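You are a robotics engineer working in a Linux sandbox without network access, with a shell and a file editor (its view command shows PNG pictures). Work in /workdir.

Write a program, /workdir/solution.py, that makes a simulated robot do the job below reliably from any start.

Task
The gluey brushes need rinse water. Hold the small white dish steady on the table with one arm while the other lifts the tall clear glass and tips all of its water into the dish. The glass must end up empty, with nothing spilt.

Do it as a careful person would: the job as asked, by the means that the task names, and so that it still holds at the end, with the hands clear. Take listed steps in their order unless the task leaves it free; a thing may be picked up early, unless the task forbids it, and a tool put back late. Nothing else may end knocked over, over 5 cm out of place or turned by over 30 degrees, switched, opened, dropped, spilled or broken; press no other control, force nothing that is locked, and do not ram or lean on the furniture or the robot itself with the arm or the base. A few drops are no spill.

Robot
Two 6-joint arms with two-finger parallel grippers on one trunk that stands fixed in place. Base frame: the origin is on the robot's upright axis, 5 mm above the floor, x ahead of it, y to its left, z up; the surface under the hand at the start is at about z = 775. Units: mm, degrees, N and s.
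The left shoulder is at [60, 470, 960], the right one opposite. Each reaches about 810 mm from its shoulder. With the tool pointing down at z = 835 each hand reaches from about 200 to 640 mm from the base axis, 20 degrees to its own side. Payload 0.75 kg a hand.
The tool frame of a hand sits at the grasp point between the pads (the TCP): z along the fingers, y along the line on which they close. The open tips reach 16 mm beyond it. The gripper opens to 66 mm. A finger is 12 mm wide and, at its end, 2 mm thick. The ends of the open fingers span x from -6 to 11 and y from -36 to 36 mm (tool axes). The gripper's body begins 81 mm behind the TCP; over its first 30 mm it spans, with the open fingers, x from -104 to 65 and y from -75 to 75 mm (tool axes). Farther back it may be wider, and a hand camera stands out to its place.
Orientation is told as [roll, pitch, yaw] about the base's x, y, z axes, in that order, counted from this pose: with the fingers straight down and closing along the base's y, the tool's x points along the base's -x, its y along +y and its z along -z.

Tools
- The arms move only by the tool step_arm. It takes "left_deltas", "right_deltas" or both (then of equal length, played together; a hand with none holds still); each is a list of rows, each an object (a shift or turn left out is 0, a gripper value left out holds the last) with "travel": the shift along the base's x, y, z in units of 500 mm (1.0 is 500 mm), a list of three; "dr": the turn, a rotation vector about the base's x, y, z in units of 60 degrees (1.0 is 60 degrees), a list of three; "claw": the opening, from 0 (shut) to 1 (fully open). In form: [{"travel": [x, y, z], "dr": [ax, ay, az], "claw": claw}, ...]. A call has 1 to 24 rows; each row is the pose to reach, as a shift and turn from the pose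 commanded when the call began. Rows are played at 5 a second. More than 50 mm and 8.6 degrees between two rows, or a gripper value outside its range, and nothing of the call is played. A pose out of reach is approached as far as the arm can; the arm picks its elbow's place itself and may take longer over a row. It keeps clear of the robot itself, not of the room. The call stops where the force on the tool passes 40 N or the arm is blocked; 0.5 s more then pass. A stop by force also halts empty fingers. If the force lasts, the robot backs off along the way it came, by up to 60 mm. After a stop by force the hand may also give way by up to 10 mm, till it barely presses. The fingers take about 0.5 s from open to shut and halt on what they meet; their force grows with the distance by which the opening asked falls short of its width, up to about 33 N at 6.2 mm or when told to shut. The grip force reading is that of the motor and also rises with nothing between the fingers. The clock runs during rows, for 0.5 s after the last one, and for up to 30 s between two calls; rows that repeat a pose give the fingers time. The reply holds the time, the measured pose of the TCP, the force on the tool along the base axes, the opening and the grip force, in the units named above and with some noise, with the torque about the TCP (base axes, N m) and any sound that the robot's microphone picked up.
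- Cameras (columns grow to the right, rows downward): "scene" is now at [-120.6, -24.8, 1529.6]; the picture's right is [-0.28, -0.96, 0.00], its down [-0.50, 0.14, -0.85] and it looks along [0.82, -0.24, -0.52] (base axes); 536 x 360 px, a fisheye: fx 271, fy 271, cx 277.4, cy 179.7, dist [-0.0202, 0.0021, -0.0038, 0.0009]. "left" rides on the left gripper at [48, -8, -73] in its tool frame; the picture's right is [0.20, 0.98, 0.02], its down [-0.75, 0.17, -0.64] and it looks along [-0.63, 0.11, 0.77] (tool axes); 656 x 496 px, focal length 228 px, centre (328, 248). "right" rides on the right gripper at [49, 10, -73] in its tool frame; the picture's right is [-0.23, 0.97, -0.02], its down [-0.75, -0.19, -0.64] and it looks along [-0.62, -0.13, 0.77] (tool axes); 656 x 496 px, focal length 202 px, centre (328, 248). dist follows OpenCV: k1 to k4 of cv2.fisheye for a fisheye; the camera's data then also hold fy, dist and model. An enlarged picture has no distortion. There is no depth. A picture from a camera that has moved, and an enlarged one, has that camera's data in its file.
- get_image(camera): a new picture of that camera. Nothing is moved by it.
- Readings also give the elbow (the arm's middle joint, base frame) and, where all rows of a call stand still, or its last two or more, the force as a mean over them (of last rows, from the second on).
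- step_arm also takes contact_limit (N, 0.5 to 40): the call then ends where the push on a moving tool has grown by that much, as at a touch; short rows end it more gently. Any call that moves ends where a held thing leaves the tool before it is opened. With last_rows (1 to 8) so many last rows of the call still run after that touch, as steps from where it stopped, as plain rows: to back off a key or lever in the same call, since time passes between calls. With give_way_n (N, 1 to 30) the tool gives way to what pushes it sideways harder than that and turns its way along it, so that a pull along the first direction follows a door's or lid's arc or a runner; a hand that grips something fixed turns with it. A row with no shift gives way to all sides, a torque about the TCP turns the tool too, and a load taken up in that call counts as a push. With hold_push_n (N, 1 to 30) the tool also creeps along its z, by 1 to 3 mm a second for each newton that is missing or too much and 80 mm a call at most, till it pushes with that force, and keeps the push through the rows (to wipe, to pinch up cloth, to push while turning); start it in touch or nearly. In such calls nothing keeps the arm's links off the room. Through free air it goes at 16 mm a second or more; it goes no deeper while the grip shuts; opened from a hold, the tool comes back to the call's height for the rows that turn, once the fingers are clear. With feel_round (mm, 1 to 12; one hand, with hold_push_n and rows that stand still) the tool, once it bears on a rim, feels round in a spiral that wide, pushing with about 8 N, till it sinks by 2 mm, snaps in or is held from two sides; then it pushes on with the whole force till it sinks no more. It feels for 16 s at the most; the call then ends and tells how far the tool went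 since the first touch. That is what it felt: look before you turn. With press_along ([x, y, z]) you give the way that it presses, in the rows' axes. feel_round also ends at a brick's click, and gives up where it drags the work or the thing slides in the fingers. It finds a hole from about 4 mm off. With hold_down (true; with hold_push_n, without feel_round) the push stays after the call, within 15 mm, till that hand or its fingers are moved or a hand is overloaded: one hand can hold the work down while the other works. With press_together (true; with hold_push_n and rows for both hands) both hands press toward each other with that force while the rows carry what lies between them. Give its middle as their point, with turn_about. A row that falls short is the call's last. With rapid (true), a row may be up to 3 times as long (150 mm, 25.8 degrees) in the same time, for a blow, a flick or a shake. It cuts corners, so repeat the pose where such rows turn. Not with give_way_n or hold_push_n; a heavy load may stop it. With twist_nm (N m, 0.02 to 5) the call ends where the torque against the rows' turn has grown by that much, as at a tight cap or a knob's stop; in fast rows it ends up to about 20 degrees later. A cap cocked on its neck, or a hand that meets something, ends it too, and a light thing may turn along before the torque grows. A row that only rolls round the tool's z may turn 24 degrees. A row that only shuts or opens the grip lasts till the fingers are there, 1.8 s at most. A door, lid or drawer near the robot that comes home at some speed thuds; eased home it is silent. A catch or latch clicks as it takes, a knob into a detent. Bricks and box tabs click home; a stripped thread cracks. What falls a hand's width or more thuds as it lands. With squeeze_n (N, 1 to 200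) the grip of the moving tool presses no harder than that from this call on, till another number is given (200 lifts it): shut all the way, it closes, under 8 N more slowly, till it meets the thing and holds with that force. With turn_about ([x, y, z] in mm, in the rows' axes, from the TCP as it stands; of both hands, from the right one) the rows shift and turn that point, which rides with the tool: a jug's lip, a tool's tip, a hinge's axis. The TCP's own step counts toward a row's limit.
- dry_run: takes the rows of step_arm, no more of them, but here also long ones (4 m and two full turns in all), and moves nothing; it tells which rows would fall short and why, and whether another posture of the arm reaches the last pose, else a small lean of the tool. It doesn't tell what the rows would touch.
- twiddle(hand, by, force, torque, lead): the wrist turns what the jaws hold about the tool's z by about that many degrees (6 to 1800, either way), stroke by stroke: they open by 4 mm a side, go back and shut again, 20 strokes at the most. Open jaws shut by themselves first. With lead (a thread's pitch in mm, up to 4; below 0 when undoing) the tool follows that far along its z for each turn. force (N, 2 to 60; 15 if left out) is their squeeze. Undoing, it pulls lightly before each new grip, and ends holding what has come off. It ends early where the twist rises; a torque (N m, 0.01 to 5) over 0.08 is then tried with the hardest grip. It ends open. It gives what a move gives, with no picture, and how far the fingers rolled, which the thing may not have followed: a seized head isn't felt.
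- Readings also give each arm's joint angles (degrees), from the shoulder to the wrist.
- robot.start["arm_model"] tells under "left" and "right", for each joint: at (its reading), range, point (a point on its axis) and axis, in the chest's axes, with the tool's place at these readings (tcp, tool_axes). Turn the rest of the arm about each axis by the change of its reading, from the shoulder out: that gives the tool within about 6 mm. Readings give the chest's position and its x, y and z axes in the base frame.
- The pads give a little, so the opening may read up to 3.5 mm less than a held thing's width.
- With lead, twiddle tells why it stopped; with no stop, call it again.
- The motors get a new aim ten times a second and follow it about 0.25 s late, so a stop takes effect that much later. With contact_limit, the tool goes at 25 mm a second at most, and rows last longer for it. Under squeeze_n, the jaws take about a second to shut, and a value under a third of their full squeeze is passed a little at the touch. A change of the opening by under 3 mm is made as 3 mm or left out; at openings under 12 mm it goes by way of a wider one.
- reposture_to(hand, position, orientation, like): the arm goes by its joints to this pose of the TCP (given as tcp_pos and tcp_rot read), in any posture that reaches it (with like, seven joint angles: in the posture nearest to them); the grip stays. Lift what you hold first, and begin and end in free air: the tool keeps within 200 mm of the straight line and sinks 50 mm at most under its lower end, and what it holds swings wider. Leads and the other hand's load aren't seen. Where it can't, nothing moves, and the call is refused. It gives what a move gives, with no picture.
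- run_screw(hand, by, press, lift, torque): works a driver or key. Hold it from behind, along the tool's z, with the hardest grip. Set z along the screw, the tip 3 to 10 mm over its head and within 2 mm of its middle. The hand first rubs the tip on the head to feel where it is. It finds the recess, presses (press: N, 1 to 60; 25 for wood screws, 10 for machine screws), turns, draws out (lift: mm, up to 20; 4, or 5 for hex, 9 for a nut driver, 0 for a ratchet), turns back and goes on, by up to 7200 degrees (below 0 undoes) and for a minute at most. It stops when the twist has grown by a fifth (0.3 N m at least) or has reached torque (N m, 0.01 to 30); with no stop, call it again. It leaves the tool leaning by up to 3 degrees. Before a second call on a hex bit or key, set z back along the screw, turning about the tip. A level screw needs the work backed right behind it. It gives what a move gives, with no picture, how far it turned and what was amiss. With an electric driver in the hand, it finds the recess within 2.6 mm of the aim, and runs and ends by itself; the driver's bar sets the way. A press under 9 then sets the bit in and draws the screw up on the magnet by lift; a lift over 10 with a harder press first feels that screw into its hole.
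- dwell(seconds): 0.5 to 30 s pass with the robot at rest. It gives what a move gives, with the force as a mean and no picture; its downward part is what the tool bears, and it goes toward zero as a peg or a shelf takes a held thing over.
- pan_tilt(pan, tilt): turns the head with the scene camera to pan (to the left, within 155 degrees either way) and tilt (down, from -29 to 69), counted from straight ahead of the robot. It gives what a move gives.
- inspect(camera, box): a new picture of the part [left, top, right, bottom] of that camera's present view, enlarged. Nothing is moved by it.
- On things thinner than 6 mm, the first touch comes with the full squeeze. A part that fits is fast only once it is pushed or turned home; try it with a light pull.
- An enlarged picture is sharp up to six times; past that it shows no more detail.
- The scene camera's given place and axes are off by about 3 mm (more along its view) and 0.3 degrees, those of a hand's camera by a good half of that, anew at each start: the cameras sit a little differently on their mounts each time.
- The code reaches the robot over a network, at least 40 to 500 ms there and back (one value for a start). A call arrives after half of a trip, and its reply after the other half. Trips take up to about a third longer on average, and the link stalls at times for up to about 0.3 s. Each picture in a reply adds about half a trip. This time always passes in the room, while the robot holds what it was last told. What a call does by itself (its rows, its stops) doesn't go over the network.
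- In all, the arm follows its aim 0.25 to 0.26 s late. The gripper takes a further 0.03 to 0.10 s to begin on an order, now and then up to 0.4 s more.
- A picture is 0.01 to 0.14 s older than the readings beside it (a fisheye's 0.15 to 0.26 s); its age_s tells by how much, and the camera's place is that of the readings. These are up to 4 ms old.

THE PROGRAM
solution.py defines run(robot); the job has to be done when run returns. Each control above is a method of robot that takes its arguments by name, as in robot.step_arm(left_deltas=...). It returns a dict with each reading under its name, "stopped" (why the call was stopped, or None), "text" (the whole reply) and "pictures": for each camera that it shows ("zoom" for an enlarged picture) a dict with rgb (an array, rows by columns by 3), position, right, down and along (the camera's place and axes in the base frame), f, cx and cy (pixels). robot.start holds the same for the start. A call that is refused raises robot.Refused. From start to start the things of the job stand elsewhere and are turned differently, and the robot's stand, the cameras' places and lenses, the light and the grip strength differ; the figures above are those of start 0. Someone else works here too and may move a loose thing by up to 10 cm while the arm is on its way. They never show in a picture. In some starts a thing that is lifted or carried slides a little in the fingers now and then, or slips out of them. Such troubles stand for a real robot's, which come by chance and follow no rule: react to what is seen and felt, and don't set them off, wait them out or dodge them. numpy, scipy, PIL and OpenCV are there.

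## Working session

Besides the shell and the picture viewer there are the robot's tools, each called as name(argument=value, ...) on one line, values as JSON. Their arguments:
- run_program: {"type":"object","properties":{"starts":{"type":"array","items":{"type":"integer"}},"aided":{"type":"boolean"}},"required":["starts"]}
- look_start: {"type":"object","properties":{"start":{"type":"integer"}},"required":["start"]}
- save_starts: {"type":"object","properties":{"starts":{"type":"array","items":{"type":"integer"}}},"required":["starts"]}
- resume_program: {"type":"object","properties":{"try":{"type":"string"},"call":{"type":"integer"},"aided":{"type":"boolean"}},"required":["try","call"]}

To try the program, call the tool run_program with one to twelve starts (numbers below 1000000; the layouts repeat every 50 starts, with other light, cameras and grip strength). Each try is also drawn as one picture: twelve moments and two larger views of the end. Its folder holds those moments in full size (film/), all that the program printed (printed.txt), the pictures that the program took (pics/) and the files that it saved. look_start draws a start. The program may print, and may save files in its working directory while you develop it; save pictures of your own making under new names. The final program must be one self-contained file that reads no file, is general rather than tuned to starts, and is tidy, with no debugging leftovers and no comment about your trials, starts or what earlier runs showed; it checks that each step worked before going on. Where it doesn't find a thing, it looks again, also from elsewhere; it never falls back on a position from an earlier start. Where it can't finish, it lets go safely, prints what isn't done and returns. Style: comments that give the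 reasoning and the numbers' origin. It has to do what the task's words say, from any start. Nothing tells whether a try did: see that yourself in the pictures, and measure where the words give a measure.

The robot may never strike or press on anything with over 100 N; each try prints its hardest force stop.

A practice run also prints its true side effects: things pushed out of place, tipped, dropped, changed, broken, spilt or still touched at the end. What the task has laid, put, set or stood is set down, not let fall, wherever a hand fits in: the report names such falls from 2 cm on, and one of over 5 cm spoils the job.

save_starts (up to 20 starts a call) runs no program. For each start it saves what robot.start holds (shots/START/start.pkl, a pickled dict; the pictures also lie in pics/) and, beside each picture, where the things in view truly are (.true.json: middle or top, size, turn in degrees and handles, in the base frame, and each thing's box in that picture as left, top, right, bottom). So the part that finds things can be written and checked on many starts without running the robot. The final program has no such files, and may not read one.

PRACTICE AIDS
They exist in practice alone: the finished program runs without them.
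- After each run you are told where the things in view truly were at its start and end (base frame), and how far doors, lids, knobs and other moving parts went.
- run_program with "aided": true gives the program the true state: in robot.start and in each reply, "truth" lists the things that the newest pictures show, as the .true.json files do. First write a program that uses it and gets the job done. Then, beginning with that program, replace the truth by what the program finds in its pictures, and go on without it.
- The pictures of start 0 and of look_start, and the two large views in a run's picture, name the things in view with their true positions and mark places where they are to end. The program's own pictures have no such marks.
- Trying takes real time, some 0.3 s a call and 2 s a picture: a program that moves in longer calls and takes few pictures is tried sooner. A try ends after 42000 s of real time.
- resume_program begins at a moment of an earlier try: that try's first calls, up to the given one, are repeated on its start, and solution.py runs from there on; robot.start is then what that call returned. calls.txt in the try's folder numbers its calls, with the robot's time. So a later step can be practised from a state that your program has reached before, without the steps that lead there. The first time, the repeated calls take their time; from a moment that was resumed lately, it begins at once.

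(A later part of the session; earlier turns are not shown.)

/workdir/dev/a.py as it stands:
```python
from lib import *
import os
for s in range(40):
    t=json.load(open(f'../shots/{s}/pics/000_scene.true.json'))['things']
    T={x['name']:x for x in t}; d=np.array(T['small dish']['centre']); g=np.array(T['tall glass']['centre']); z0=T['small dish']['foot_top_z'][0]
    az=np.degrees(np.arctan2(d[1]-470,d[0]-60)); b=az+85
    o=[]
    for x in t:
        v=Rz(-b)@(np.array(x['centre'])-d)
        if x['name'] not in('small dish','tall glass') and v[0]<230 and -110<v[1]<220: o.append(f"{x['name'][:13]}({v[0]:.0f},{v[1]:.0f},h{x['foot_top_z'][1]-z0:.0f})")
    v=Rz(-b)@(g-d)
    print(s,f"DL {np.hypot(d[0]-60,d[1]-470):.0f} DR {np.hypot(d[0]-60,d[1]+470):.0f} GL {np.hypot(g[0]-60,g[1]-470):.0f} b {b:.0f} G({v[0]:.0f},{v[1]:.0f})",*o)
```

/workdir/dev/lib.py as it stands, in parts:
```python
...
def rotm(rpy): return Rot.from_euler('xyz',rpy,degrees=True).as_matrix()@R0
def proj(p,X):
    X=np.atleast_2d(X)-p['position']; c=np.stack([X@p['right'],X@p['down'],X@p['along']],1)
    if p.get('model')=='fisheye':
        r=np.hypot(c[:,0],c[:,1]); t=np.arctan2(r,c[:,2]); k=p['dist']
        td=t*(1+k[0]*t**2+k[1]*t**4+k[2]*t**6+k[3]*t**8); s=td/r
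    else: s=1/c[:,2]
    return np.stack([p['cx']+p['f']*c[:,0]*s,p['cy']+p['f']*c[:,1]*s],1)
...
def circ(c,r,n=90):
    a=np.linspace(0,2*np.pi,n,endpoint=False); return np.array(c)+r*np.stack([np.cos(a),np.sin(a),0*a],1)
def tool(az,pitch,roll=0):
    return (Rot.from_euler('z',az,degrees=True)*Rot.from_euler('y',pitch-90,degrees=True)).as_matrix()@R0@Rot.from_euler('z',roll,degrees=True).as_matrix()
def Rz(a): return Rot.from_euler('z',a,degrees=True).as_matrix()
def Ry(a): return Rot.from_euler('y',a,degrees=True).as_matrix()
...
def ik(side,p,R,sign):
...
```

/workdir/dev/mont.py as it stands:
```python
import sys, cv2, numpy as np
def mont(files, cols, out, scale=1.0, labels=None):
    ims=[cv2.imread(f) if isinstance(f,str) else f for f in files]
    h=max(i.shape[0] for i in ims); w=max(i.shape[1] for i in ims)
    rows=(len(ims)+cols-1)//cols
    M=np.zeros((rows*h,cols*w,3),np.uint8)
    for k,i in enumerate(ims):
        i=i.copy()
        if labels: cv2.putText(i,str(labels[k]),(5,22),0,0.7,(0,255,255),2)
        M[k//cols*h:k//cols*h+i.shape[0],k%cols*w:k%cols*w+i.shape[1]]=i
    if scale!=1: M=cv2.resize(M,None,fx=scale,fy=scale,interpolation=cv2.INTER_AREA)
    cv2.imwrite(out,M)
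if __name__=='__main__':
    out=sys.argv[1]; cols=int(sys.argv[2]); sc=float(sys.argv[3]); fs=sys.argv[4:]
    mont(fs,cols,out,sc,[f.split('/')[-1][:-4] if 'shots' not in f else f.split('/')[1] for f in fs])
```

```bash
cd /workdir/dev && sed -i "s/if x\['name'\] not in/if 'foot_top_z' in x and x['name'] not in/" a.py && python3 a.py | tail -34; python3 - <<'E'
import json,glob
S={}
for f in glob.glob('/workdir/shots/*/pics/000_scene.true.json'):
    for x in json.load(open(f))['things']:
        if 'size' in x: S.setdefault(x['name'],set()).add(tuple(x['size']))
for k,v in S.items(): print(k,list(v)[:3])
E
```

```text
6 DL 640 DR 559 GL 405 b 30 G(-78,233) jar lid(154,-99,h29)
7 DL 646 DR 589 GL 430 b 33 G(-34,214) kitchen timer(187,41,h34)
8 DL 666 DR 536 GL 533 b 29 G(29,137)
9 DL 721 DR 478 GL 491 b 25 G(105,257) soft mop brus(77,-106,h20) ring stamp(136,-108,h47)
10 DL 762 DR 454 GL 436 b 24 G(-10,326) soft mop brus(83,-53,h20) heart stamp(175,-32,h47)
11 DL 666 DR 464 GL 392 b 22 G(88,299)
12 DL 559 DR 553 GL 586 b 27 G(123,-4)
13 DL 696 DR 525 GL 520 b 28 G(158,221)
14 DL 672 DR 557 GL 452 b 31 G(-43,218) jar lid(182,-109,h28)
15 DL 552 DR 545 GL 498 b 26 G(182,108)
16 DL 784 DR 354 GL 430 b 16 G(202,446) soft mop brus(184,-58,h19)
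17 DL 652 DR 464 GL 497 b 22 G(108,181)
18 DL 838 DR 447 GL 474 b 23 G(104,395) soft mop brus(59,-50,h20) ring stamp(113,-104,h47) jar lid(224,33,h29) heart stamp(196,-30,h47)
19 DL 528 DR 642 GL 279 b 36 G(3,251)
20 DL 662 DR 432 GL 410 b 19 G(87,277)
21 DL 647 DR 462 GL 419 b 22 G(146,278)
22 DL 718 DR 414 GL 503 b 20 G(-5,215) soft mop brus(167,-82,h20)
23 DL 622 DR 513 GL 545 b 26 G(117,103)
24 DL 684 DR 520 GL 446 b 28 G(224,338)
25 DL 760 DR 456 GL 536 b 24 G(143,265) soft mop brus(114,-32,h18) heart stamp(179,-23,h46)
26 DL 736 DR 435 GL 380 b 22 G(58,373) soft mop brus(125,-81,h20)
27 DL 749 DR 487 GL 418 b 26 G(128,376) soft mop brus(50,-105,h21)
28 DL 625 DR 684 GL 345 b 42 G(-5,281)
29 DL 831 DR 469 GL 460 b 25 G(96,400) soft mop brus(109,-64,h19) heart stamp(202,-56,h47)
30 DL 734 DR 494 GL 456 b 26 G(36,287) soft mop brus(105,-95,h21)
31 DL 645 DR 544 GL 447 b 29 G(129,236)
32 DL 716 DR 351 GL 433 b 14 G(102,313)
33 DL 729 DR 429 GL 477 b 21 G(75,270)
34 DL 641 DR 437 GL 526 b 19 G(185,171)
35 DL 691 DR 560 GL 484 b 31 G(-13,207)
36 DL 540 DR 621 GL 370 b 34 G(59,183)
37 DL 733 DR 420 GL 495 b 20 G(120,271) soft mop brus(187,-73,h19)
38 DL 542 DR 581 GL 673 b 29 G(121,-111)
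39 DL 574 DR 521 GL 378 b 24 G(151,252)
tall glass [(64.0, 62.0, 150.0)]
small dish [(90.0, 88.0, 29.0)]
soft mop brush [(15.0, 28.0, 185.0), (16.0, 30.0, 164.0), (14.0, 27.0, 181.0)]
ring stamp [(24.0, 24.0, 45.0)]
heart stamp [(24.0, 24.0, 45.0)]
jar lid [(42.0, 42.0, 11.0)]
kitchen scale [(170.0, 220.0, 18.0)]
kitchen timer [(62.0, 62.0, 34.0)]
empty jar [(39.0, 39.0, 27.0)]
star stamp [(24.0, 24.0, 45.0)]
magenta flake jar [(39.0, 39.0, 27.0)]
pad lid [(35.0, 35.0, 12.0)]
mini stamp pad [(35.0, 35.0, 15.0)]
```

```bash
cd /workdir/dev && cat >> lib.py <<'E'
def boxpts(x,y,z,st=14):
    g=[np.linspace(a,b,max(2,int(np.ceil((b-a)/st))+1)) for a,b in (x,y,z)]
    return np.stack(np.meshgrid(*g),-1).reshape(-1,3)
def hand(op):
    P=[boxpts((-30,30),(-75,75),(-111,-81)),boxpts((-104,-30),(-22,22),(-125,-81)),boxpts((36,65),(-22,22),(-95,-65)),boxpts((-28,28),(-28,28),(-200,-111))]
    for z in np.linspace(16,-80,9):
        u=min(1,(16-z)/65)
        for s in (1,-1): P.append(boxpts((-6-22*u,6+22*u),(op/2,op/2+2+33*u),(z,z))*[1,s,1])
    return np.vstack(P)
E
cat > a.py <<'E'
from lib import *
from mont import mont
from scipy.spatial import cKDTree
np.set_printoptions(precision=0,suppress=True,linewidth=170)
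L=pickle.load(open('../runs/005_start0/log.pkl','rb'))
ims=[]
for k in (25,40):
    r=L[k]; p=r['pictures']['zoom']; im=cv2.resize(p['rgb'][:,:,::-1],None,fx=1.5,fy=1.5)
    for h in ('left','right'):
        P=hand(r[h+'_opening'])@rotm(r[h+'_tcp_rot']).T+r[h+'_tcp_pos']
        for u in proj(p,P)*1.5: cv2.circle(im,(int(u[0]),int(u[1])),1,(0,255,0),-1)
    ims.append(im)
mont(ims,2,'m1.png')
def hold(al,lean,tau):
    # al: azimuth of the pinch from the dish centre
    return tool(al+180,90-lean,90)@Ry(tau)
def pourpts(D,pg=10,H=97,short=10):
    out=[];outg=[]
    for phi in (40,60,75,90,105):
        P=D+[0,0,H]
        for i in range(4):
            az=np.degrees(np.arctan2(P[1]-470,P[0]-60)); R=tool(az,pg,phi); G=R@tool(0,pg).T; ax=G[:,2]
            dn=np.array([0,0,-1.])+ax*ax[2]; dn/=np.linalg.norm(dn); u=ax*[1,1,0]; u/=np.linalg.norm(u)
            P[:2]=(D-u*(short+max(0,70-phi)*0.7)-ax*70-dn*32)[:2]
        out.append(hand(60)@R.T+P); outg.append(np.vstack([circ([0,0,z],32,24) for z in (70,55,40)])@G.T+P)
    return np.vstack(out),np.vstack(outg),np.degrees(np.arctan2(u[1],u[0]))
for D in ([373,-145],[292,-207],[514,41],[430,-200],[342,-4]):
    D=np.array([*D,780.]); A,B,psi=pourpts(D); ta,tb=cKDTree(A),cKDTree(B)
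    azr=np.degrees(np.arctan2(D[1]+470,D[0]-60)); print('D',D,'psi',round(psi),'toward shoulder',round(azr-180))
    for al in (-150,-130,-110,-90):
        s=''
        for tau in (-20,0,20):
            R=hold(al,20,tau); P=D+Rz(al)@[43,0,30]; Hh=hand(4)@R.T+P; j=ik(-1,P,R,1)
            s+=f"| tau{tau:3d} h{ta.query(Hh)[0].min():3.0f} g{tb.query(Hh)[0].min():3.0f} e{j[2]:4.0f} r{j[3]:4.0f} w{j[4]:3.0f} t{j[5]:4.0f} "
        print(al,s)
E
python3 a.py 2>/dev/null
```

```text
D [ 373. -145.  780.] psi -160 toward shoulder -134
-150 | tau-20 h  3 g 14 e 114 r -42 w 44 t 155 | tau  0 h  8 g 12 e 121 r -19 w 23 t 127 | tau 20 h 29 g 10 e 125 r  51 w 21 t  51 
-130 | tau-20 h  6 g 15 e 122 r -49 w 30 t 141 | tau  0 h 31 g  6 e 123 r   5 w 20 t  80 | tau 20 h 38 g  6 e 119 r  46 w 35 t  33 
-110 | tau-20 h 17 g 12 e 126 r -48 w 16 t 117 | tau  0 h 28 g  4 e 120 r  24 w 26 t  38 | tau 20 h 19 g  2 e 110 r  38 w 49 t  20 
-90 | tau-20 h 34 g  2 e 126 r   5 w  9 t  41 | tau  0 h 20 g  3 e 113 r  29 w 36 t  12 | tau 20 h  6 g  1 e  98 r  31 w 62 t   9 
D [ 292. -207.  780.] psi -168 toward shoulder -131
-150 | tau-20 h  1 g 15 e 134 r -46 w 40 t 170 | tau  0 h 16 g  9 e 142 r -33 w 16 t 147 | tau 20 h 37 g  8 e 147 r  75 w 17 t  26 
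-130 | tau-20 h  7 g 15 e 142 r -60 w 28 t 161 | tau  0 h 34 g  4 e 144 r   4 w 11 t  85 | tau 20 h 30 g  5 e 141 r  58 w 30 t  17 
-110 | tau-20 h 24 g  8 e 147 r -78 w 15 t 153 | tau  0 h 25 g  5 e 142 r  35 w 18 t  27 | tau 20 h 13 g  2 e 133 r  45 w 42 t   9 
-90 | tau-20 h 38 g  1 e 147 r-164 w  1 t-149 | tau  0 h 18 g  2 e 136 r  37 w 28 t   1 | tau 20 h  4 g  1 e 123 r  34 w 53 t  -0 
D [514.  41. 780.] psi -140 toward shoulder -132
-150 | tau-20 h  1 g  7 e nan r nan wnan t nan | tau  0 h  2 g 10 e  45 r  -9 w 58 t 115 | tau 20 h 10 g 15 e  55 r  19 w 48 t  91 
-130 | tau-20 h  3 g 14 e  46 r -25 w 60 t 108 | tau  0 h  8 g 12 e  49 r   1 w 55 t  88 | tau 20 h 28 g 10 e  43 r  26 w 63 t  69 
-110 | tau-20 h  5 g 15 e  56 r -18 w 46 t  84 | tau  0 h 30 g  6 e  43 r  10 w 60 t  61 | tau 20 h 38 g  6 e nan r nan wnan t nan 
-90 | tau-20 h 17 g 12 e  57 r  -2 w 42 t  51 | tau  0 h 29 g  4 e nan r nan wnan t nan | tau 20 h 19 g  2 e nan r nan wnan t nan 
D [ 430. -200.  780.] psi -159 toward shoulder -144
-150 | tau-20 h  3 g 14 e 116 r -45 w 37 t 148 | tau  0 h  7 g 12 e 121 r  -8 w 21 t 105 | tau 20 h 27 g 11 e 121 r  48 w 29 t  42 
-130 | tau-20 h  5 g 15 e 123 r -49 w 23 t 130 | tau  0 h 29 g  6 e 120 r  16 w 23 t  58 | tau 20 h 39 g  6 e 113 r  42 w 43 t  27 
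-110 | tau-20 h 16 g 13 e 125 r -31 w 11 t  89 | tau  0 h 29 g  4 e 115 r  27 w 31 t  25 | tau 20 h 20 g  3 e 102 r  34 w 56 t  15 
-90 | tau-20 h 33 g  3 e 122 r  32 w 13 t   2 | tau  0 h 20 g  3 e 108 r  28 w 42 t   3 | tau 20 h  6 g  1 e  90 r  27 w 69 t   4 
D [342.  -4. 780.] psi -155 toward shoulder -121
-150 | tau-20 h  1 g 12 e  81 r -32 w 61 t 152 | tau  0 h  5 g 12 e  95 r -19 w 38 t 139 | tau 20 h 24 g 12 e 104 r  24 w 22 t  93 
-130 | tau-20 h  3 g 15 e  93 r -37 w 46 t 138 | tau  0 h 24 g  8 e  99 r  -7 w 31 t 107 | tau 20 h 39 g  6 e 100 r  37 w 33 t  60 
-110 | tau-20 h 13 g 14 e 101 r -36 w 32 t 117 | tau  0 h 31 g  4 e  99 r   9 w 32 t  69 | tau 20 h 24 g  4 e  92 r  36 w 48 t  41 
-90 | tau-20 h 30 g  4 e 104 r -21 w 21 t  81 | tau  0 h 22 g  3 e  94 r  20 w 39 t  37 | tau 20 h  8 g  2 e  79 r  32 w 63 t  26 
```

View /workdir/dev/m1.png

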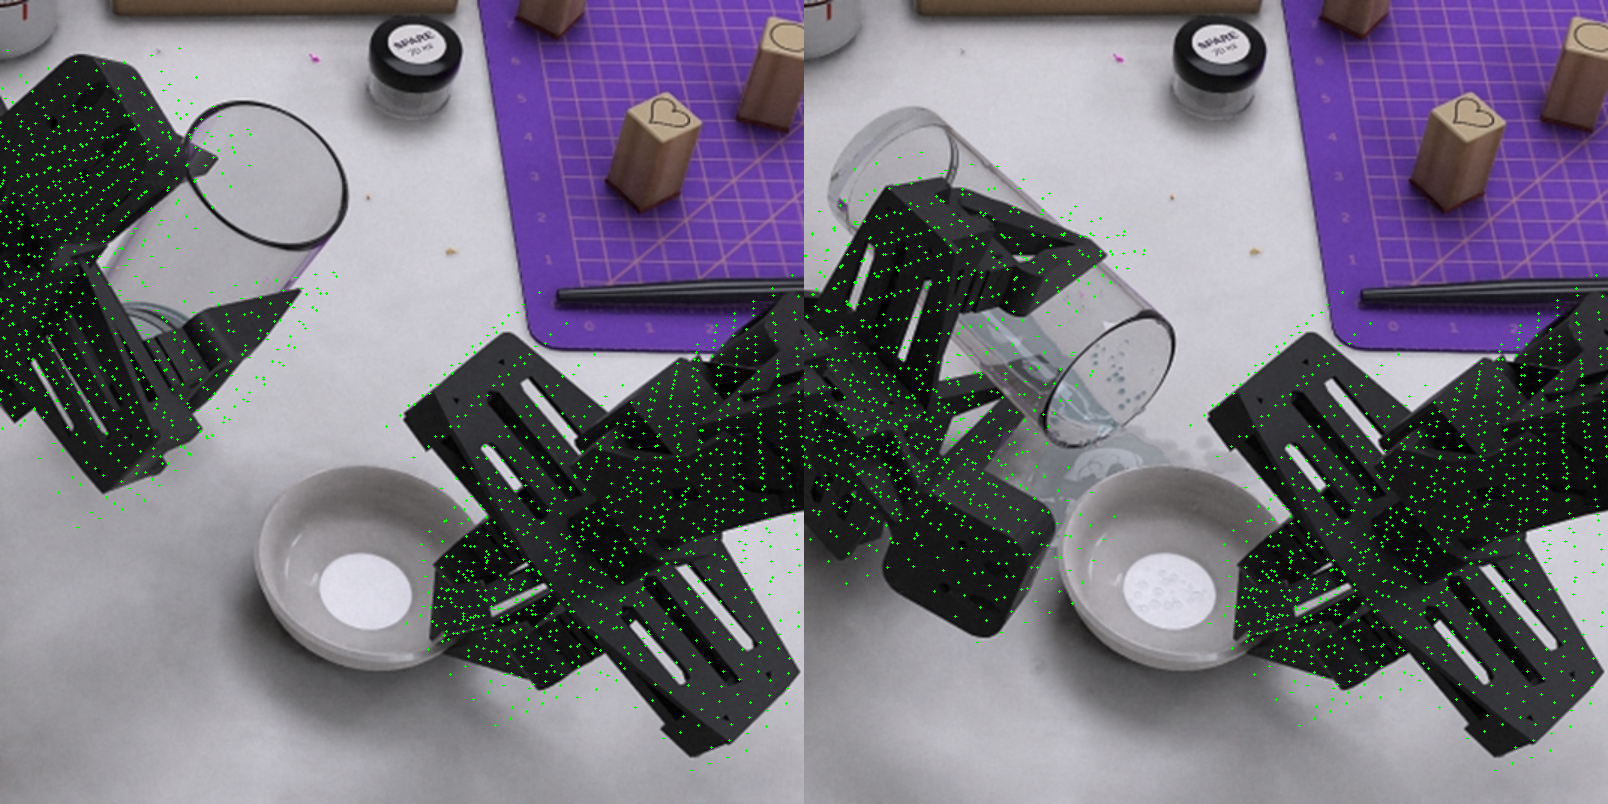

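```bash
cd /workdir && ls . dev runs && cat dev/lib.py && cat dev/exp_base.py
```

```text
.:
dev
pics
runs
shots
solution.py
start0

dev:
a.py
exp_base.py
lib.py
m1.png
m2.png
m3.png
mont.py
summ.py

runs:
003_start0
004_start0
005_start0
006_start0
006_start1
006_start2
006_start3
006_start5
006_start6
import numpy as np, pickle, cv2, json
from scipy.spatial.transform import Rotation as Rot
R0=np.diag([-1.,1,-1])
def rotm(rpy): return Rot.from_euler('xyz',rpy,degrees=True).as_matrix()@R0
def proj(p,X):
    X=np.atleast_2d(X)-p['position']; c=np.stack([X@p['right'],X@p['down'],X@p['along']],1)
    if p.get('model')=='fisheye':
        r=np.hypot(c[:,0],c[:,1]); t=np.arctan2(r,c[:,2]); k=p['dist']
        td=t*(1+k[0]*t**2+k[1]*t**4+k[2]*t**6+k[3]*t**8); s=td/r
    else: s=1/c[:,2]
    return np.stack([p['cx']+p['f']*c[:,0]*s,p['cy']+p['f']*c[:,1]*s],1)
def ray(p,uv):
    uv=np.atleast_2d(uv).astype(float)
    d=((uv[:,0]-p['cx'])/p['f'])[:,None]*p['right']+((uv[:,1]-p['cy'])/p['f'])[:,None]*p['down']+p['along']
    return d/np.linalg.norm(d,axis=1,keepdims=True)
def onplane(p,uv,z):
    d=ray(p,uv); return p['position']+d*((z-p['position'][2])/d[:,2])[:,None]
def circ(c,r,n=90):
    a=np.linspace(0,2*np.pi,n,endpoint=False); return np.array(c)+r*np.stack([np.cos(a),np.sin(a),0*a],1)
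def tool(az,pitch,roll=0):
    return (Rot.from_euler('z',az,degrees=True)*Rot.from_euler('y',pitch-90,degrees=True)).as_matrix()@R0@Rot.from_euler('z',roll,degrees=True).as_matrix()
def Rz(a): return Rot.from_euler('z',a,degrees=True).as_matrix()
def Ry(a): return Rot.from_euler('y',a,degrees=True).as_matrix()
def Rx(a): return Rot.from_euler('x',a,degrees=True).as_matrix()
def ik(side,p,R,sign):
    sh=np.array([60,470*side,960.]); w=p-R[:,2]*200-sh
    az=np.degrees(np.arctan2(w[1],w[0])); d=np.linalg.norm(w); a,b=305.9,300
    inter=np.degrees(np.arccos((a*a+b*b-d*d)/(2*a*b))); e=191.3-inter
    s=np.degrees(np.arctan2(np.hypot(w[0],w[1]),w[2])-np.arccos((a*a+d*d-b*b)/(2*a*d)))-11.3
    M=(Rz(az)@Ry(s+e-90)).T@R@tool(0,0).T
    wr=sign*np.degrees(np.arccos(np.clip(M[0,0],-1,1)))
    r=np.degrees(np.arctan2(sign*M[1,0],-sign*M[2,0])); t=np.degrees(np.arctan2(sign*M[0,1],sign*M[0,2]))
    return np.array([az,s,e,r,wr,t])
def boxpts(x,y,z,st=14):
    g=[np.linspace(a,b,max(2,int(np.ceil((b-a)/st))+1)) for a,b in (x,y,z)]
    return np.stack(np.meshgrid(*g),-1).reshape(-1,3)
def hand(op):
    P=[boxpts((-30,30),(-75,75),(-111,-81)),boxpts((-104,-30),(-22,22),(-125,-81)),boxpts((36,65),(-22,22),(-95,-65)),boxpts((-28,28),(-28,28),(-200,-111))]
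    for z in np.linspace(16,-80,9):
        u=min(1,(16-z)/65)
        for s in (1,-1): P.append(boxpts((-6-22*u,6+22*u),(op/2,op/2+2+33*u),(z,z))*[1,s,1])
    return np.vstack(P)
import numpy as np, pickle, cv2
from scipy.spatial.transform import Rotation as Rot
np.set_printoptions(precision=1,suppress=True,linewidth=170)
R0=np.diag([-1.,1,-1])
def rotm(rpy): return Rot.from_euler('xyz',rpy,degrees=True).as_matrix()@R0
def proj(p,X):
    X=np.atleast_2d(X)-p['position']; c=np.stack([X@p['right'],X@p['down'],X@p['along']],1)
    if p.get('model')=='fisheye':
        r=np.hypot(c[:,0],c[:,1]); t=np.arctan2(r,c[:,2]); k=p['dist']
        td=t*(1+k[0]*t**2+k[1]*t**4+k[2]*t**6+k[3]*t**8); s=td/r
    else: s=1/c[:,2]
    return np.stack([p['cx']+p['f']*c[:,0]*s,p['cy']+p['f']*c[:,1]*s],1)
def tool(az,pitch,roll=0):
    return (Rot.from_euler('z',az,degrees=True)*Rot.from_euler('y',pitch-90,degrees=True)).as_matrix()@R0@Rot.from_euler('z',roll,degrees=True).as_matrix()
SH={'left':np.array([60,470,960.]),'right':np.array([60,-470,960.])}
def azi(h,P): return np.degrees(np.arctan2(P[1]-SH[h][1],P[0]-SH[h][0]))
def ori(h,q): return tool(azi(h,q),q[3],q[4])
class X:
    def __init__(s,robot):
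        s.r=robot; s.S=dict(robot.start); s.log=[dict(robot.start,tag='start')]; s.q={}
        for h in SH:
            P=s.S[h+'_tcp_pos']; s.q[h]=np.array([*P,90,azi(h,P)])
    def T(s,n):
        return next((t for t in s.S['truth'] if t['name']==n),None)
    def read(s,h):
        P=np.array(s.S[h+'_tcp_pos']); R=rotm(s.S[h+'_tcp_rot']); a=np.radians(azi(h,P))
        pitch=np.degrees(np.arctan2(-R[2,2],R[0,2]*np.cos(a)+R[1,2]*np.sin(a)))
        M=tool(azi(h,P),pitch).T@R
        return np.array([*P,pitch,np.degrees(np.arctan2(M[1,0],M[0,0]))])
    def call(s,n,tag='',**k):
        r=getattr(s.r,n)(**k); s.S.update(r); s.log.append(dict(s.S,tag=tag,call=n)); 
        if r['stopped']: print('STOPPED',r['stopped'],r['text'])
        return r
    def show(s,h,tag=''):
        g=s.T('tall glass'); d=s.T('small dish')
        print(len(s.log)-1,tag,s.S['time'],h,'cmd',s.q[h],'err',s.read(h)-s.q[h],'J',s.S[h+'_joint angles'],'F',s.S[h+'_ft_force'],'op',s.S[h+'_opening'],s.S[h+'_gripper_force'],
          '\n      G',g and (g['centre'],g['tilt'],g['foot_top_z']),'D',d and (d['centre'],d['tilt'],d['foot_top_z']))
    def rows(s,h,way,v=30,w=6,claw=None):
        q0=s.q[h]; rows=[]; a=q0
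        for b in way:
            b=np.array(b,float)
            ang=np.degrees(Rot.from_matrix(ori(h,b)@ori(h,a).T).magnitude())
            n=int(max(np.linalg.norm(b[:3]-a[:3])/v,ang/w))+1
            for i in range(n):
                q=a+(b-a)*(i+1)/n
                rows.append({'travel':list((q[:3]-q0[:3])/500),'dr':list(Rot.from_matrix(ori(h,q)@ori(h,q0).T).as_rotvec(degrees=True)/60)})
                if claw is not None: rows[-1]['claw']=claw
            a=b
        s.q[h]=a
        return rows
    def go(s,h,q,v=30,w=6,claw=None,hold=0,tag='',**k):
        way=[q] if np.ndim(q)==1 else q
        rows=s.rows(h,way,v,w,claw); r=s.call('step_arm',tag,**{h+'_deltas':rows+rows[-1:]*hold},**k)
        s.show(h,tag)
        if r['stopped']: s.q[h]=s.read(h)
    def settle(s,h,q,tol=1,n=3):
        for i in range(n):
            e=np.array(q)-s.read(h)
            if np.abs(e[:3]).max()<tol: break
            s.go(h,s.q[h]+e,tag='settle')
    def pic(s,c,tag=''): return s.call('get_image',tag,camera=c)['pictures'][c]
    def zoom(s,Xp,h,tag=''):
        u,v=proj(s.scene,Xp)[0]
        return s.call('inspect',tag,camera='scene',box=[int(u-h),int(v-h),int(u+h),int(v+h)])['pictures']['zoom']
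def run(robot):
    x=X(robot)
    try: main(x)
    finally: pickle.dump(x.log,open('log.pkl','wb'))
def Rz(a): return Rot.from_euler('z',a,degrees=True).as_matrix()
def Ry(a): return Rot.from_euler('y',a,degrees=True).as_matrix()
def Rx(a): return Rot.from_euler('x',a,degrees=True).as_matrix()
def ik(h,p,R,sign):
    w=p-R[:,2]*200-SH[h]
    az=np.degrees(np.arctan2(w[1],w[0])); d=min(np.linalg.norm(w),605); a,b=305.9,300
    inter=np.degrees(np.arccos((a*a+b*b-d*d)/(2*a*b))); e=191.3-inter
    s=np.degrees(np.arctan2(np.hypot(w[0],w[1]),w[2])-np.arccos((a*a+d*d-b*b)/(2*a*d)))-11.3
    M=(Rz(az)@Ry(s+e-90)).T@R@tool(0,0).T
    wr=sign*np.degrees(np.arccos(np.clip(M[0,0],-1,1)))
    r=np.degrees(np.arctan2(sign*M[1,0],-sign*M[2,0])); t=np.degrees(np.arctan2(sign*M[0,1],sign*M[0,2]))
    return np.array([az,s,e,r,wr,t])
def fk(h,j):
    F=Rz(j[0])@Ry(j[1]+j[2]-90); R=F@Rx(j[3])@Ry(j[4])@Rx(j[5])@tool(0,0)
    return SH[h]+Rz(j[0])@Ry(j[1]+11.3)@[0,0,305.9]+F[:,0]*300+R[:,2]*200,R
def ikp(h,q): return min((ik(h,np.array(q[:3],float),ori(h,q),s) for s in (1,-1)),key=lambda c:abs(c[3]))
```

```bash
cd /workdir && cat dev/summ.py && python3 dev/summ.py && cat dev/mont.py
```

```text
import pickle, json, numpy as np, glob, os
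for s in sorted(int(x) for x in os.listdir('shots')):
    d=pickle.load(open(f'shots/{s}/start.pkl','rb'))
    t=json.load(open(f'shots/{s}/pics/000_scene.true.json'))['things']
    T={x['name']:x for x in t}
    g=T['tall glass'];b=T['small dish']
    print(s,'G',g['centre'],g['size'],g['foot_top_z'],'D',b['centre'],b['size'],b['foot_top_z'],'L',d['left_tcp_pos'],'R',d['right_tcp_pos'],d['head pan, tilt'],[round(d['pictures'][c]['f']) for c in ('scene','left','right')], len(t))
0 G [410.0, 122.0, 850.0] [64.0, 62.0, 150.0] [775.0, 925.0] D [373.0, -145.0, 790.0] [90.0, 88.0, 29.0] [775.0, 804.0] L [262.3, 123.1, 1086.6] R [325.6, -139.0, 1049.1] [-16.0, 31.3] [271, 228, 202] 5
1 G [443.0, 172.0, 847.0] [64.0, 62.0, 150.0] [772.0, 922.0] D [428.0, -126.0, 787.0] [90.0, 88.0, 29.0] [772.0, 802.0] L [268.3, 110.8, 1068.0] R [331.1, -126.8, 1045.5] [-25.7, 66.3] [239, 243, 250] 4
2 G [394.0, 107.0, 857.0] [64.0, 62.0, 150.0] [782.0, 932.0] D [444.0, -87.0, 797.0] [90.0, 88.0, 29.0] [782.0, 812.0] L [265.2, 118.0, 1086.7] R [321.0, -149.6, 1056.3] [-19.9, 65.0] [261, 243, 238] 4
3 G [467.0, 55.0, 856.0] [64.0, 62.0, 150.0] [781.0, 931.0] D [375.0, -135.0, 796.0] [90.0, 88.0, 29.0] [781.0, 811.0] L [349.4, 691.5, 1045.4] R [350.4, -229.4, 1082.9] [-23.6, 45.5] [260, 204, 236] 6
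4 G [471.0, 42.0, 862.0] [64.0, 62.0, 150.0] [787.0, 937.0] D [316.0, -139.0, 802.0] [90.0, 88.0, 29.0] [787.0, 816.0] L [355.8, 683.7, 1048.7] R [302.2, -184.9, 1086.1] [-1.8, 37.4] [255, 220, 213] 4
5 G [383.0, 96.0, 861.0] [64.0, 62.0, 150.0] [786.0, 936.0] D [428.0, -181.0, 801.0] [90.0, 88.0, 29.0] [786.0, 815.0] L [282.0, 68.4, 1058.6] R [357.6, -217.3, 1060.1] [-25.2, 59.0] [264, 203, 236] 7
6 G [246.0, 110.0, 857.0] [64.0, 62.0, 150.0] [782.0, 932.0] D [431.0, -52.0, 796.0] [90.0, 88.0, 29.0] [782.0, 811.0] L [362.2, 209.3, 1055.6] R [275.9, -89.8, 1054.9] [8.0, 39.2] [255, 203, 204] 9
7 G [314.0, 123.0, 856.0] [64.0, 62.0, 150.0] [781.0, 931.0] D [460.0, -37.0, 796.0] [90.0, 88.0, 29.0] [781.0, 810.0] L [359.8, 213.6, 1054.6] R [333.4, -119.8, 1054.0] [-27.4, 67.8] [266, 230, 208] 11
8 G [390.0, 51.0, 849.0] [64.0, 62.0, 150.0] [774.0, 924.0] D [431.0, -83.0, 788.0] [90.0, 88.0, 29.0] [774.0, 803.0] L [267.0, 115.1, 1075.8] R [330.5, -125.2, 1047.0] [6.4, 68.8] [255, 250, 208] 3
9 G [406.0, 122.0, 855.0] [64.0, 62.0, 150.0] [780.0, 930.0] D [419.0, -155.0, 795.0] [90.0, 88.0, 29.0] [780.0, 810.0] L [326.6, 136.1, 1053.5] R [312.9, -166.3, 1054.3] [-20.0, 42.4] [259, 246, 207] 10
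10 G [285.0, 96.0, 854.0] [64.0, 62.0, 150.0] [779.0, 929.0] D [424.0, -199.0, 794.0] [90.0, 88.0, 29.0] [779.0, 808.0] L [335.8, 113.2, 1051.6] R [374.2, -251.2, 1076.4] [-18.4, 66.4] [251, 235, 199] 11
11 G [334.0, 189.0, 849.0] [64.0, 62.0, 150.0] [774.0, 924.0] D [366.0, -121.0, 788.0] [90.0, 88.0, 29.0] [774.0, 803.0] L [305.4, 180.2, 1083.3] R [279.6, -76.7, 1046.9] [30.7, 40.9] [250, 228, 212] 6
12 G [468.0, 49.0, 856.0] [64.0, 62.0, 150.0] [781.0, 931.0] D [357.0, -3.0, 795.0] [90.0, 88.0, 29.0] [781.0, 810.0] L [309.3, 172.3, 1054.7] R [278.0, -81.6, 1054.0] [35.5, 68.8] [243, 206, 219] 9
13 G [477.0, 159.0, 863.0] [64.0, 62.0, 150.0] [788.0, 938.0] D [443.0, -111.0, 802.0] [90.0, 88.0, 29.0] [788.0, 817.0] L [313.7, 731.5, 1049.8] R [279.6, -77.2, 1060.4] [13.8, 46.5] [252, 209, 243] 3
14 G [305.0, 90.0, 850.0] [64.0, 62.0, 150.0] [775.0, 925.0] D [453.0, -75.0, 789.0] [90.0, 88.0, 29.0] [775.0, 804.0] L [262.8, 123.8, 1080.6] R [322.2, -147.0, 1047.9] [-28.3, 41.4] [245, 228, 233] 7
15 G [459.0, 172.0, 862.0] [64.0, 62.0, 150.0] [787.0, 937.0] D [342.0, -4.0, 802.0] [90.0, 88.0, 29.0] [787.0, 816.0] L [359.6, 215.0, 1061.3] R [288.4, -29.6, 1059.3] [-3.7, 50.5] [260, 212, 245] 8
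16 G [413.0, 225.0, 863.0] [64.0, 62.0, 150.0] [788.0, 938.0] D [345.0, -260.0, 803.0] [90.0, 88.0, 29.0] [788.0, 817.0] L [278.4, 82.7, 1083.1] R [304.4, -181.6, 1115.4] [18.8, 68.8] [276, 246, 224] 4
17 G [388.0, 96.0, 851.0] [64.0, 62.0, 150.0] [776.0, 926.0] D [355.0, -112.0, 790.0] [90.0, 88.0, 29.0] [776.0, 805.0] L [325.9, 139.4, 1049.4] R [328.0, -134.0, 1049.8] [-26.2, 68.8] [242, 234, 226] 11
18 G [397.0, 137.0, 864.0] [64.0, 62.0, 150.0] [789.0, 939.0] D [458.0, -267.0, 804.0] [90.0, 88.0, 29.0] [789.0, 819.0] L [280.0, 78.3, 1091.5] R [315.0, -161.7, 1062.2] [1.2, 68.8] [257, 236, 228] 8
19 G [261.0, 276.0, 857.0] [64.0, 62.0, 150.0] [782.0, 932.0] D [406.0, 71.0, 797.0] [90.0, 88.0, 29.0] [782.0, 812.0] L [257.1, 380.6, 1146.8] R [395.2, -469.3, 1036.2] [-8.4, 55.3] [262, 210, 232] 11
20 G [323.0, 156.0, 859.0] [64.0, 62.0, 150.0] [784.0, 934.0] D [332.0, -134.0, 799.0] [90.0, 88.0, 29.0] [784.0, 814.0] L [321.2, 149.4, 1058.3] R [274.2, -94.2, 1057.3] [25.4, 54.0] [261, 210, 224] 7
21 G [383.0, 203.0, 859.0] [64.0, 62.0, 150.0] [784.0, 934.0] D [349.0, -109.0, 798.0] [90.0, 88.0, 29.0] [784.0, 813.0] L [321.0, 151.4, 1058.0] R [284.7, -59.8, 1056.8] [6.7, 68.8] [279, 235, 228] 6
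22 G [281.0, 18.0, 859.0] [64.0, 62.0, 150.0] [784.0, 934.0] D [358.0, -183.0, 799.0] [90.0, 88.0, 29.0] [784.0, 814.0] L [289.3, 15.0, 1056.7] R [368.4, -347.6, 1124.0] [-37.5, 68.8] [248, 200, 238] 8
23 G [437.0, 77.0, 852.0] [64.0, 62.0, 150.0] [777.0, 927.0] D [376.0, -66.0, 792.0] [90.0, 88.0, 29.0] [777.0, 806.0] L [365.5, 204.6, 1051.1] R [330.8, -127.1, 1050.8] [5.3, 38.6] [251, 229, 246] 11
24 G [471.0, 298.0, 862.0] [64.0, 62.0, 150.0] [787.0, 937.0] D [430.0, -105.0, 802.0] [90.0, 88.0, 29.0] [787.0, 816.0] L [334.9, 251.8, 1061.6] R [284.7, -55.2, 1079.1] [-9.6, 36.5] [269, 225, 213] 6
25 G [450.0, 103.0, 854.0] [64.0, 62.0, 150.0] [779.0, 929.0] D [425.0, -197.0, 793.0] [90.0, 88.0, 29.0] [779.0, 808.0] L [328.7, 131.7, 1051.7] R [293.2, -199.5, 1114.4] [14.4, 68.8] [257, 213, 208] 8
26 G [307.0, 181.0, 852.0] [64.0, 62.0, 150.0] [777.0, 927.0] D [391.0, -187.0, 792.0] [90.0, 88.0, 29.0] [777.0, 807.0] L [274.3, 96.4, 1108.8] R [309.7, -172.0, 1080.1] [21.0, 68.8] [252, 227, 242] 6
27 G [396.0, 222.0, 857.0] [64.0, 62.0, 150.0] [782.0, 932.0] D [445.0, -172.0, 796.0] [90.0, 88.0, 29.0] [782.0, 811.0] L [314.3, 164.4, 1055.0] R [271.8, -101.9, 1078.5] [21.9, 37.2] [270, 205, 212] 6
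28 G [324.0, 248.0, 847.0] [64.0, 62.0, 150.0] [772.0, 922.0] D [514.0, 41.0, 787.0] [90.0, 88.0, 29.0] [772.0, 802.0] L [319.1, 331.6, 1131.4] R [289.8, -9.7, 1044.7] [-5.0, 35.0] [242, 242, 231] 5
29 G [393.0, 153.0, 860.0] [64.0, 62.0, 150.0] [785.0, 935.0] D [474.0, -250.0, 800.0] [90.0, 88.0, 29.0] [785.0, 814.0] L [274.3, 96.3, 1090.6] R [314.7, -163.1, 1058.7] [23.9, 62.2] [270, 199, 250] 4
30 G [347.0, 116.0, 853.0] [64.0, 62.0, 150.0] [778.0, 928.0] D [442.0, -157.0, 793.0] [90.0, 88.0, 29.0] [778.0, 808.0] L [275.9, 89.9, 1051.9] R [304.0, -181.3, 1109.7] [24.7, 68.8] [248, 239, 242] 4
31 G [420.0, 205.0, 851.0] [64.0, 62.0, 150.0] [776.0, 926.0] D [422.0, -64.0, 791.0] [90.0, 88.0, 29.0] [776.0, 806.0] L [312.5, 167.9, 1049.8] R [281.5, -68.4, 1049.0] [-9.9, 42.2] [244, 241, 204] 5
32 G [316.0, 121.0, 855.0] [64.0, 62.0, 150.0] [780.0, 930.0] D [292.0, -207.0, 795.0] [90.0, 88.0, 29.0] [780.0, 810.0] L [285.2, 55.6, 1086.5] R [308.6, -174.6, 1101.8] [-15.6, 35.2] [274, 205, 236] 5
33 G [354.0, 94.0, 860.0] [64.0, 62.0, 150.0] [785.0, 935.0] D [381.0, -185.0, 800.0] [90.0, 88.0, 29.0] [785.0, 814.0] L [282.5, 68.0, 1057.4] R [312.4, -166.4, 1058.5] [-14.3, 33.5] [263, 239, 201] 4
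34 G [438.0, 104.0, 846.0] [64.0, 62.0, 150.0] [771.0, 921.0] D [318.0, -117.0, 786.0] [90.0, 88.0, 29.0] [771.0, 801.0] L [260.7, 128.3, 1078.5] R [335.4, -114.0, 1044.3] [18.9, 59.5] [274, 226, 243] 6
35 G [350.0, 83.0, 852.0] [64.0, 62.0, 150.0] [777.0, 927.0] D [469.0, -87.0, 791.0] [90.0, 88.0, 29.0] [777.0, 806.0] L [335.6, 116.5, 1049.9] R [331.1, -124.5, 1049.5] [-0.1, 59.6] [256, 230, 235] 8
36 G [346.0, 235.0, 851.0] [64.0, 62.0, 150.0] [776.0, 926.0] D [399.0, 50.0, 791.0] [90.0, 88.0, 29.0] [776.0, 806.0] L [271.9, 227.2, 1160.4] R [288.8, -29.9, 1048.0] [12.1, 46.9] [263, 227, 228] 6
37 G [393.0, 104.0, 863.0] [64.0, 62.0, 150.0] [788.0, 938.0] D [375.0, -192.0, 803.0] [90.0, 88.0, 29.0] [788.0, 818.0] L [278.5, 82.7, 1062.5] R [315.2, -161.3, 1062.6] [-9.7, 37.5] [238, 202, 229] 5
38 G [527.0, -14.0, 857.0] [64.0, 62.0, 150.0] [782.0, 932.0] D [367.0, 23.0, 797.0] [90.0, 88.0, 29.0] [782.0, 811.0] L [265.9, 117.3, 1110.9] R [333.0, -119.6, 1054.8] [-9.9, 37.0] [253, 199, 202] 4
39 G [375.0, 261.0, 852.0] [64.0, 62.0, 150.0] [777.0, 927.0] D [341.0, -31.0, 792.0] [90.0, 88.0, 29.0] [777.0, 807.0] L [269.8, 230.6, 1162.8] R [284.9, -53.1, 1049.2] [26.7, 62.5] [253, 230, 209] 6
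import sys, cv2, numpy as np
def mont(files, cols, out, scale=1.0, labels=None):
    ims=[cv2.imread(f) if isinstance(f,str) else f for f in files]
    h=max(i.shape[0] for i in ims); w=max(i.shape[1] for i in ims)
    rows=(len(ims)+cols-1)//cols
    M=np.zeros((rows*h,cols*w,3),np.uint8)
    for k,i in enumerate(ims):
        i=i.copy()
        if labels: cv2.putText(i,str(labels[k]),(5,22),0,0.7,(0,255,255),2)
        M[k//cols*h:k//cols*h+i.shape[0],k%cols*w:k%cols*w+i.shape[1]]=i
    if scale!=1: M=cv2.resize(M,None,fx=scale,fy=scale,interpolation=cv2.INTER_AREA)
    cv2.imwrite(out,M)
if __name__=='__main__':
    out=sys.argv[1]; cols=int(sys.argv[2]); sc=float(sys.argv[3]); fs=sys.argv[4:]
    mont(fs,cols,out,sc,[f.split('/')[-1][:-4] if 'shots' not in f else f.split('/')[1] for f in fs])
```

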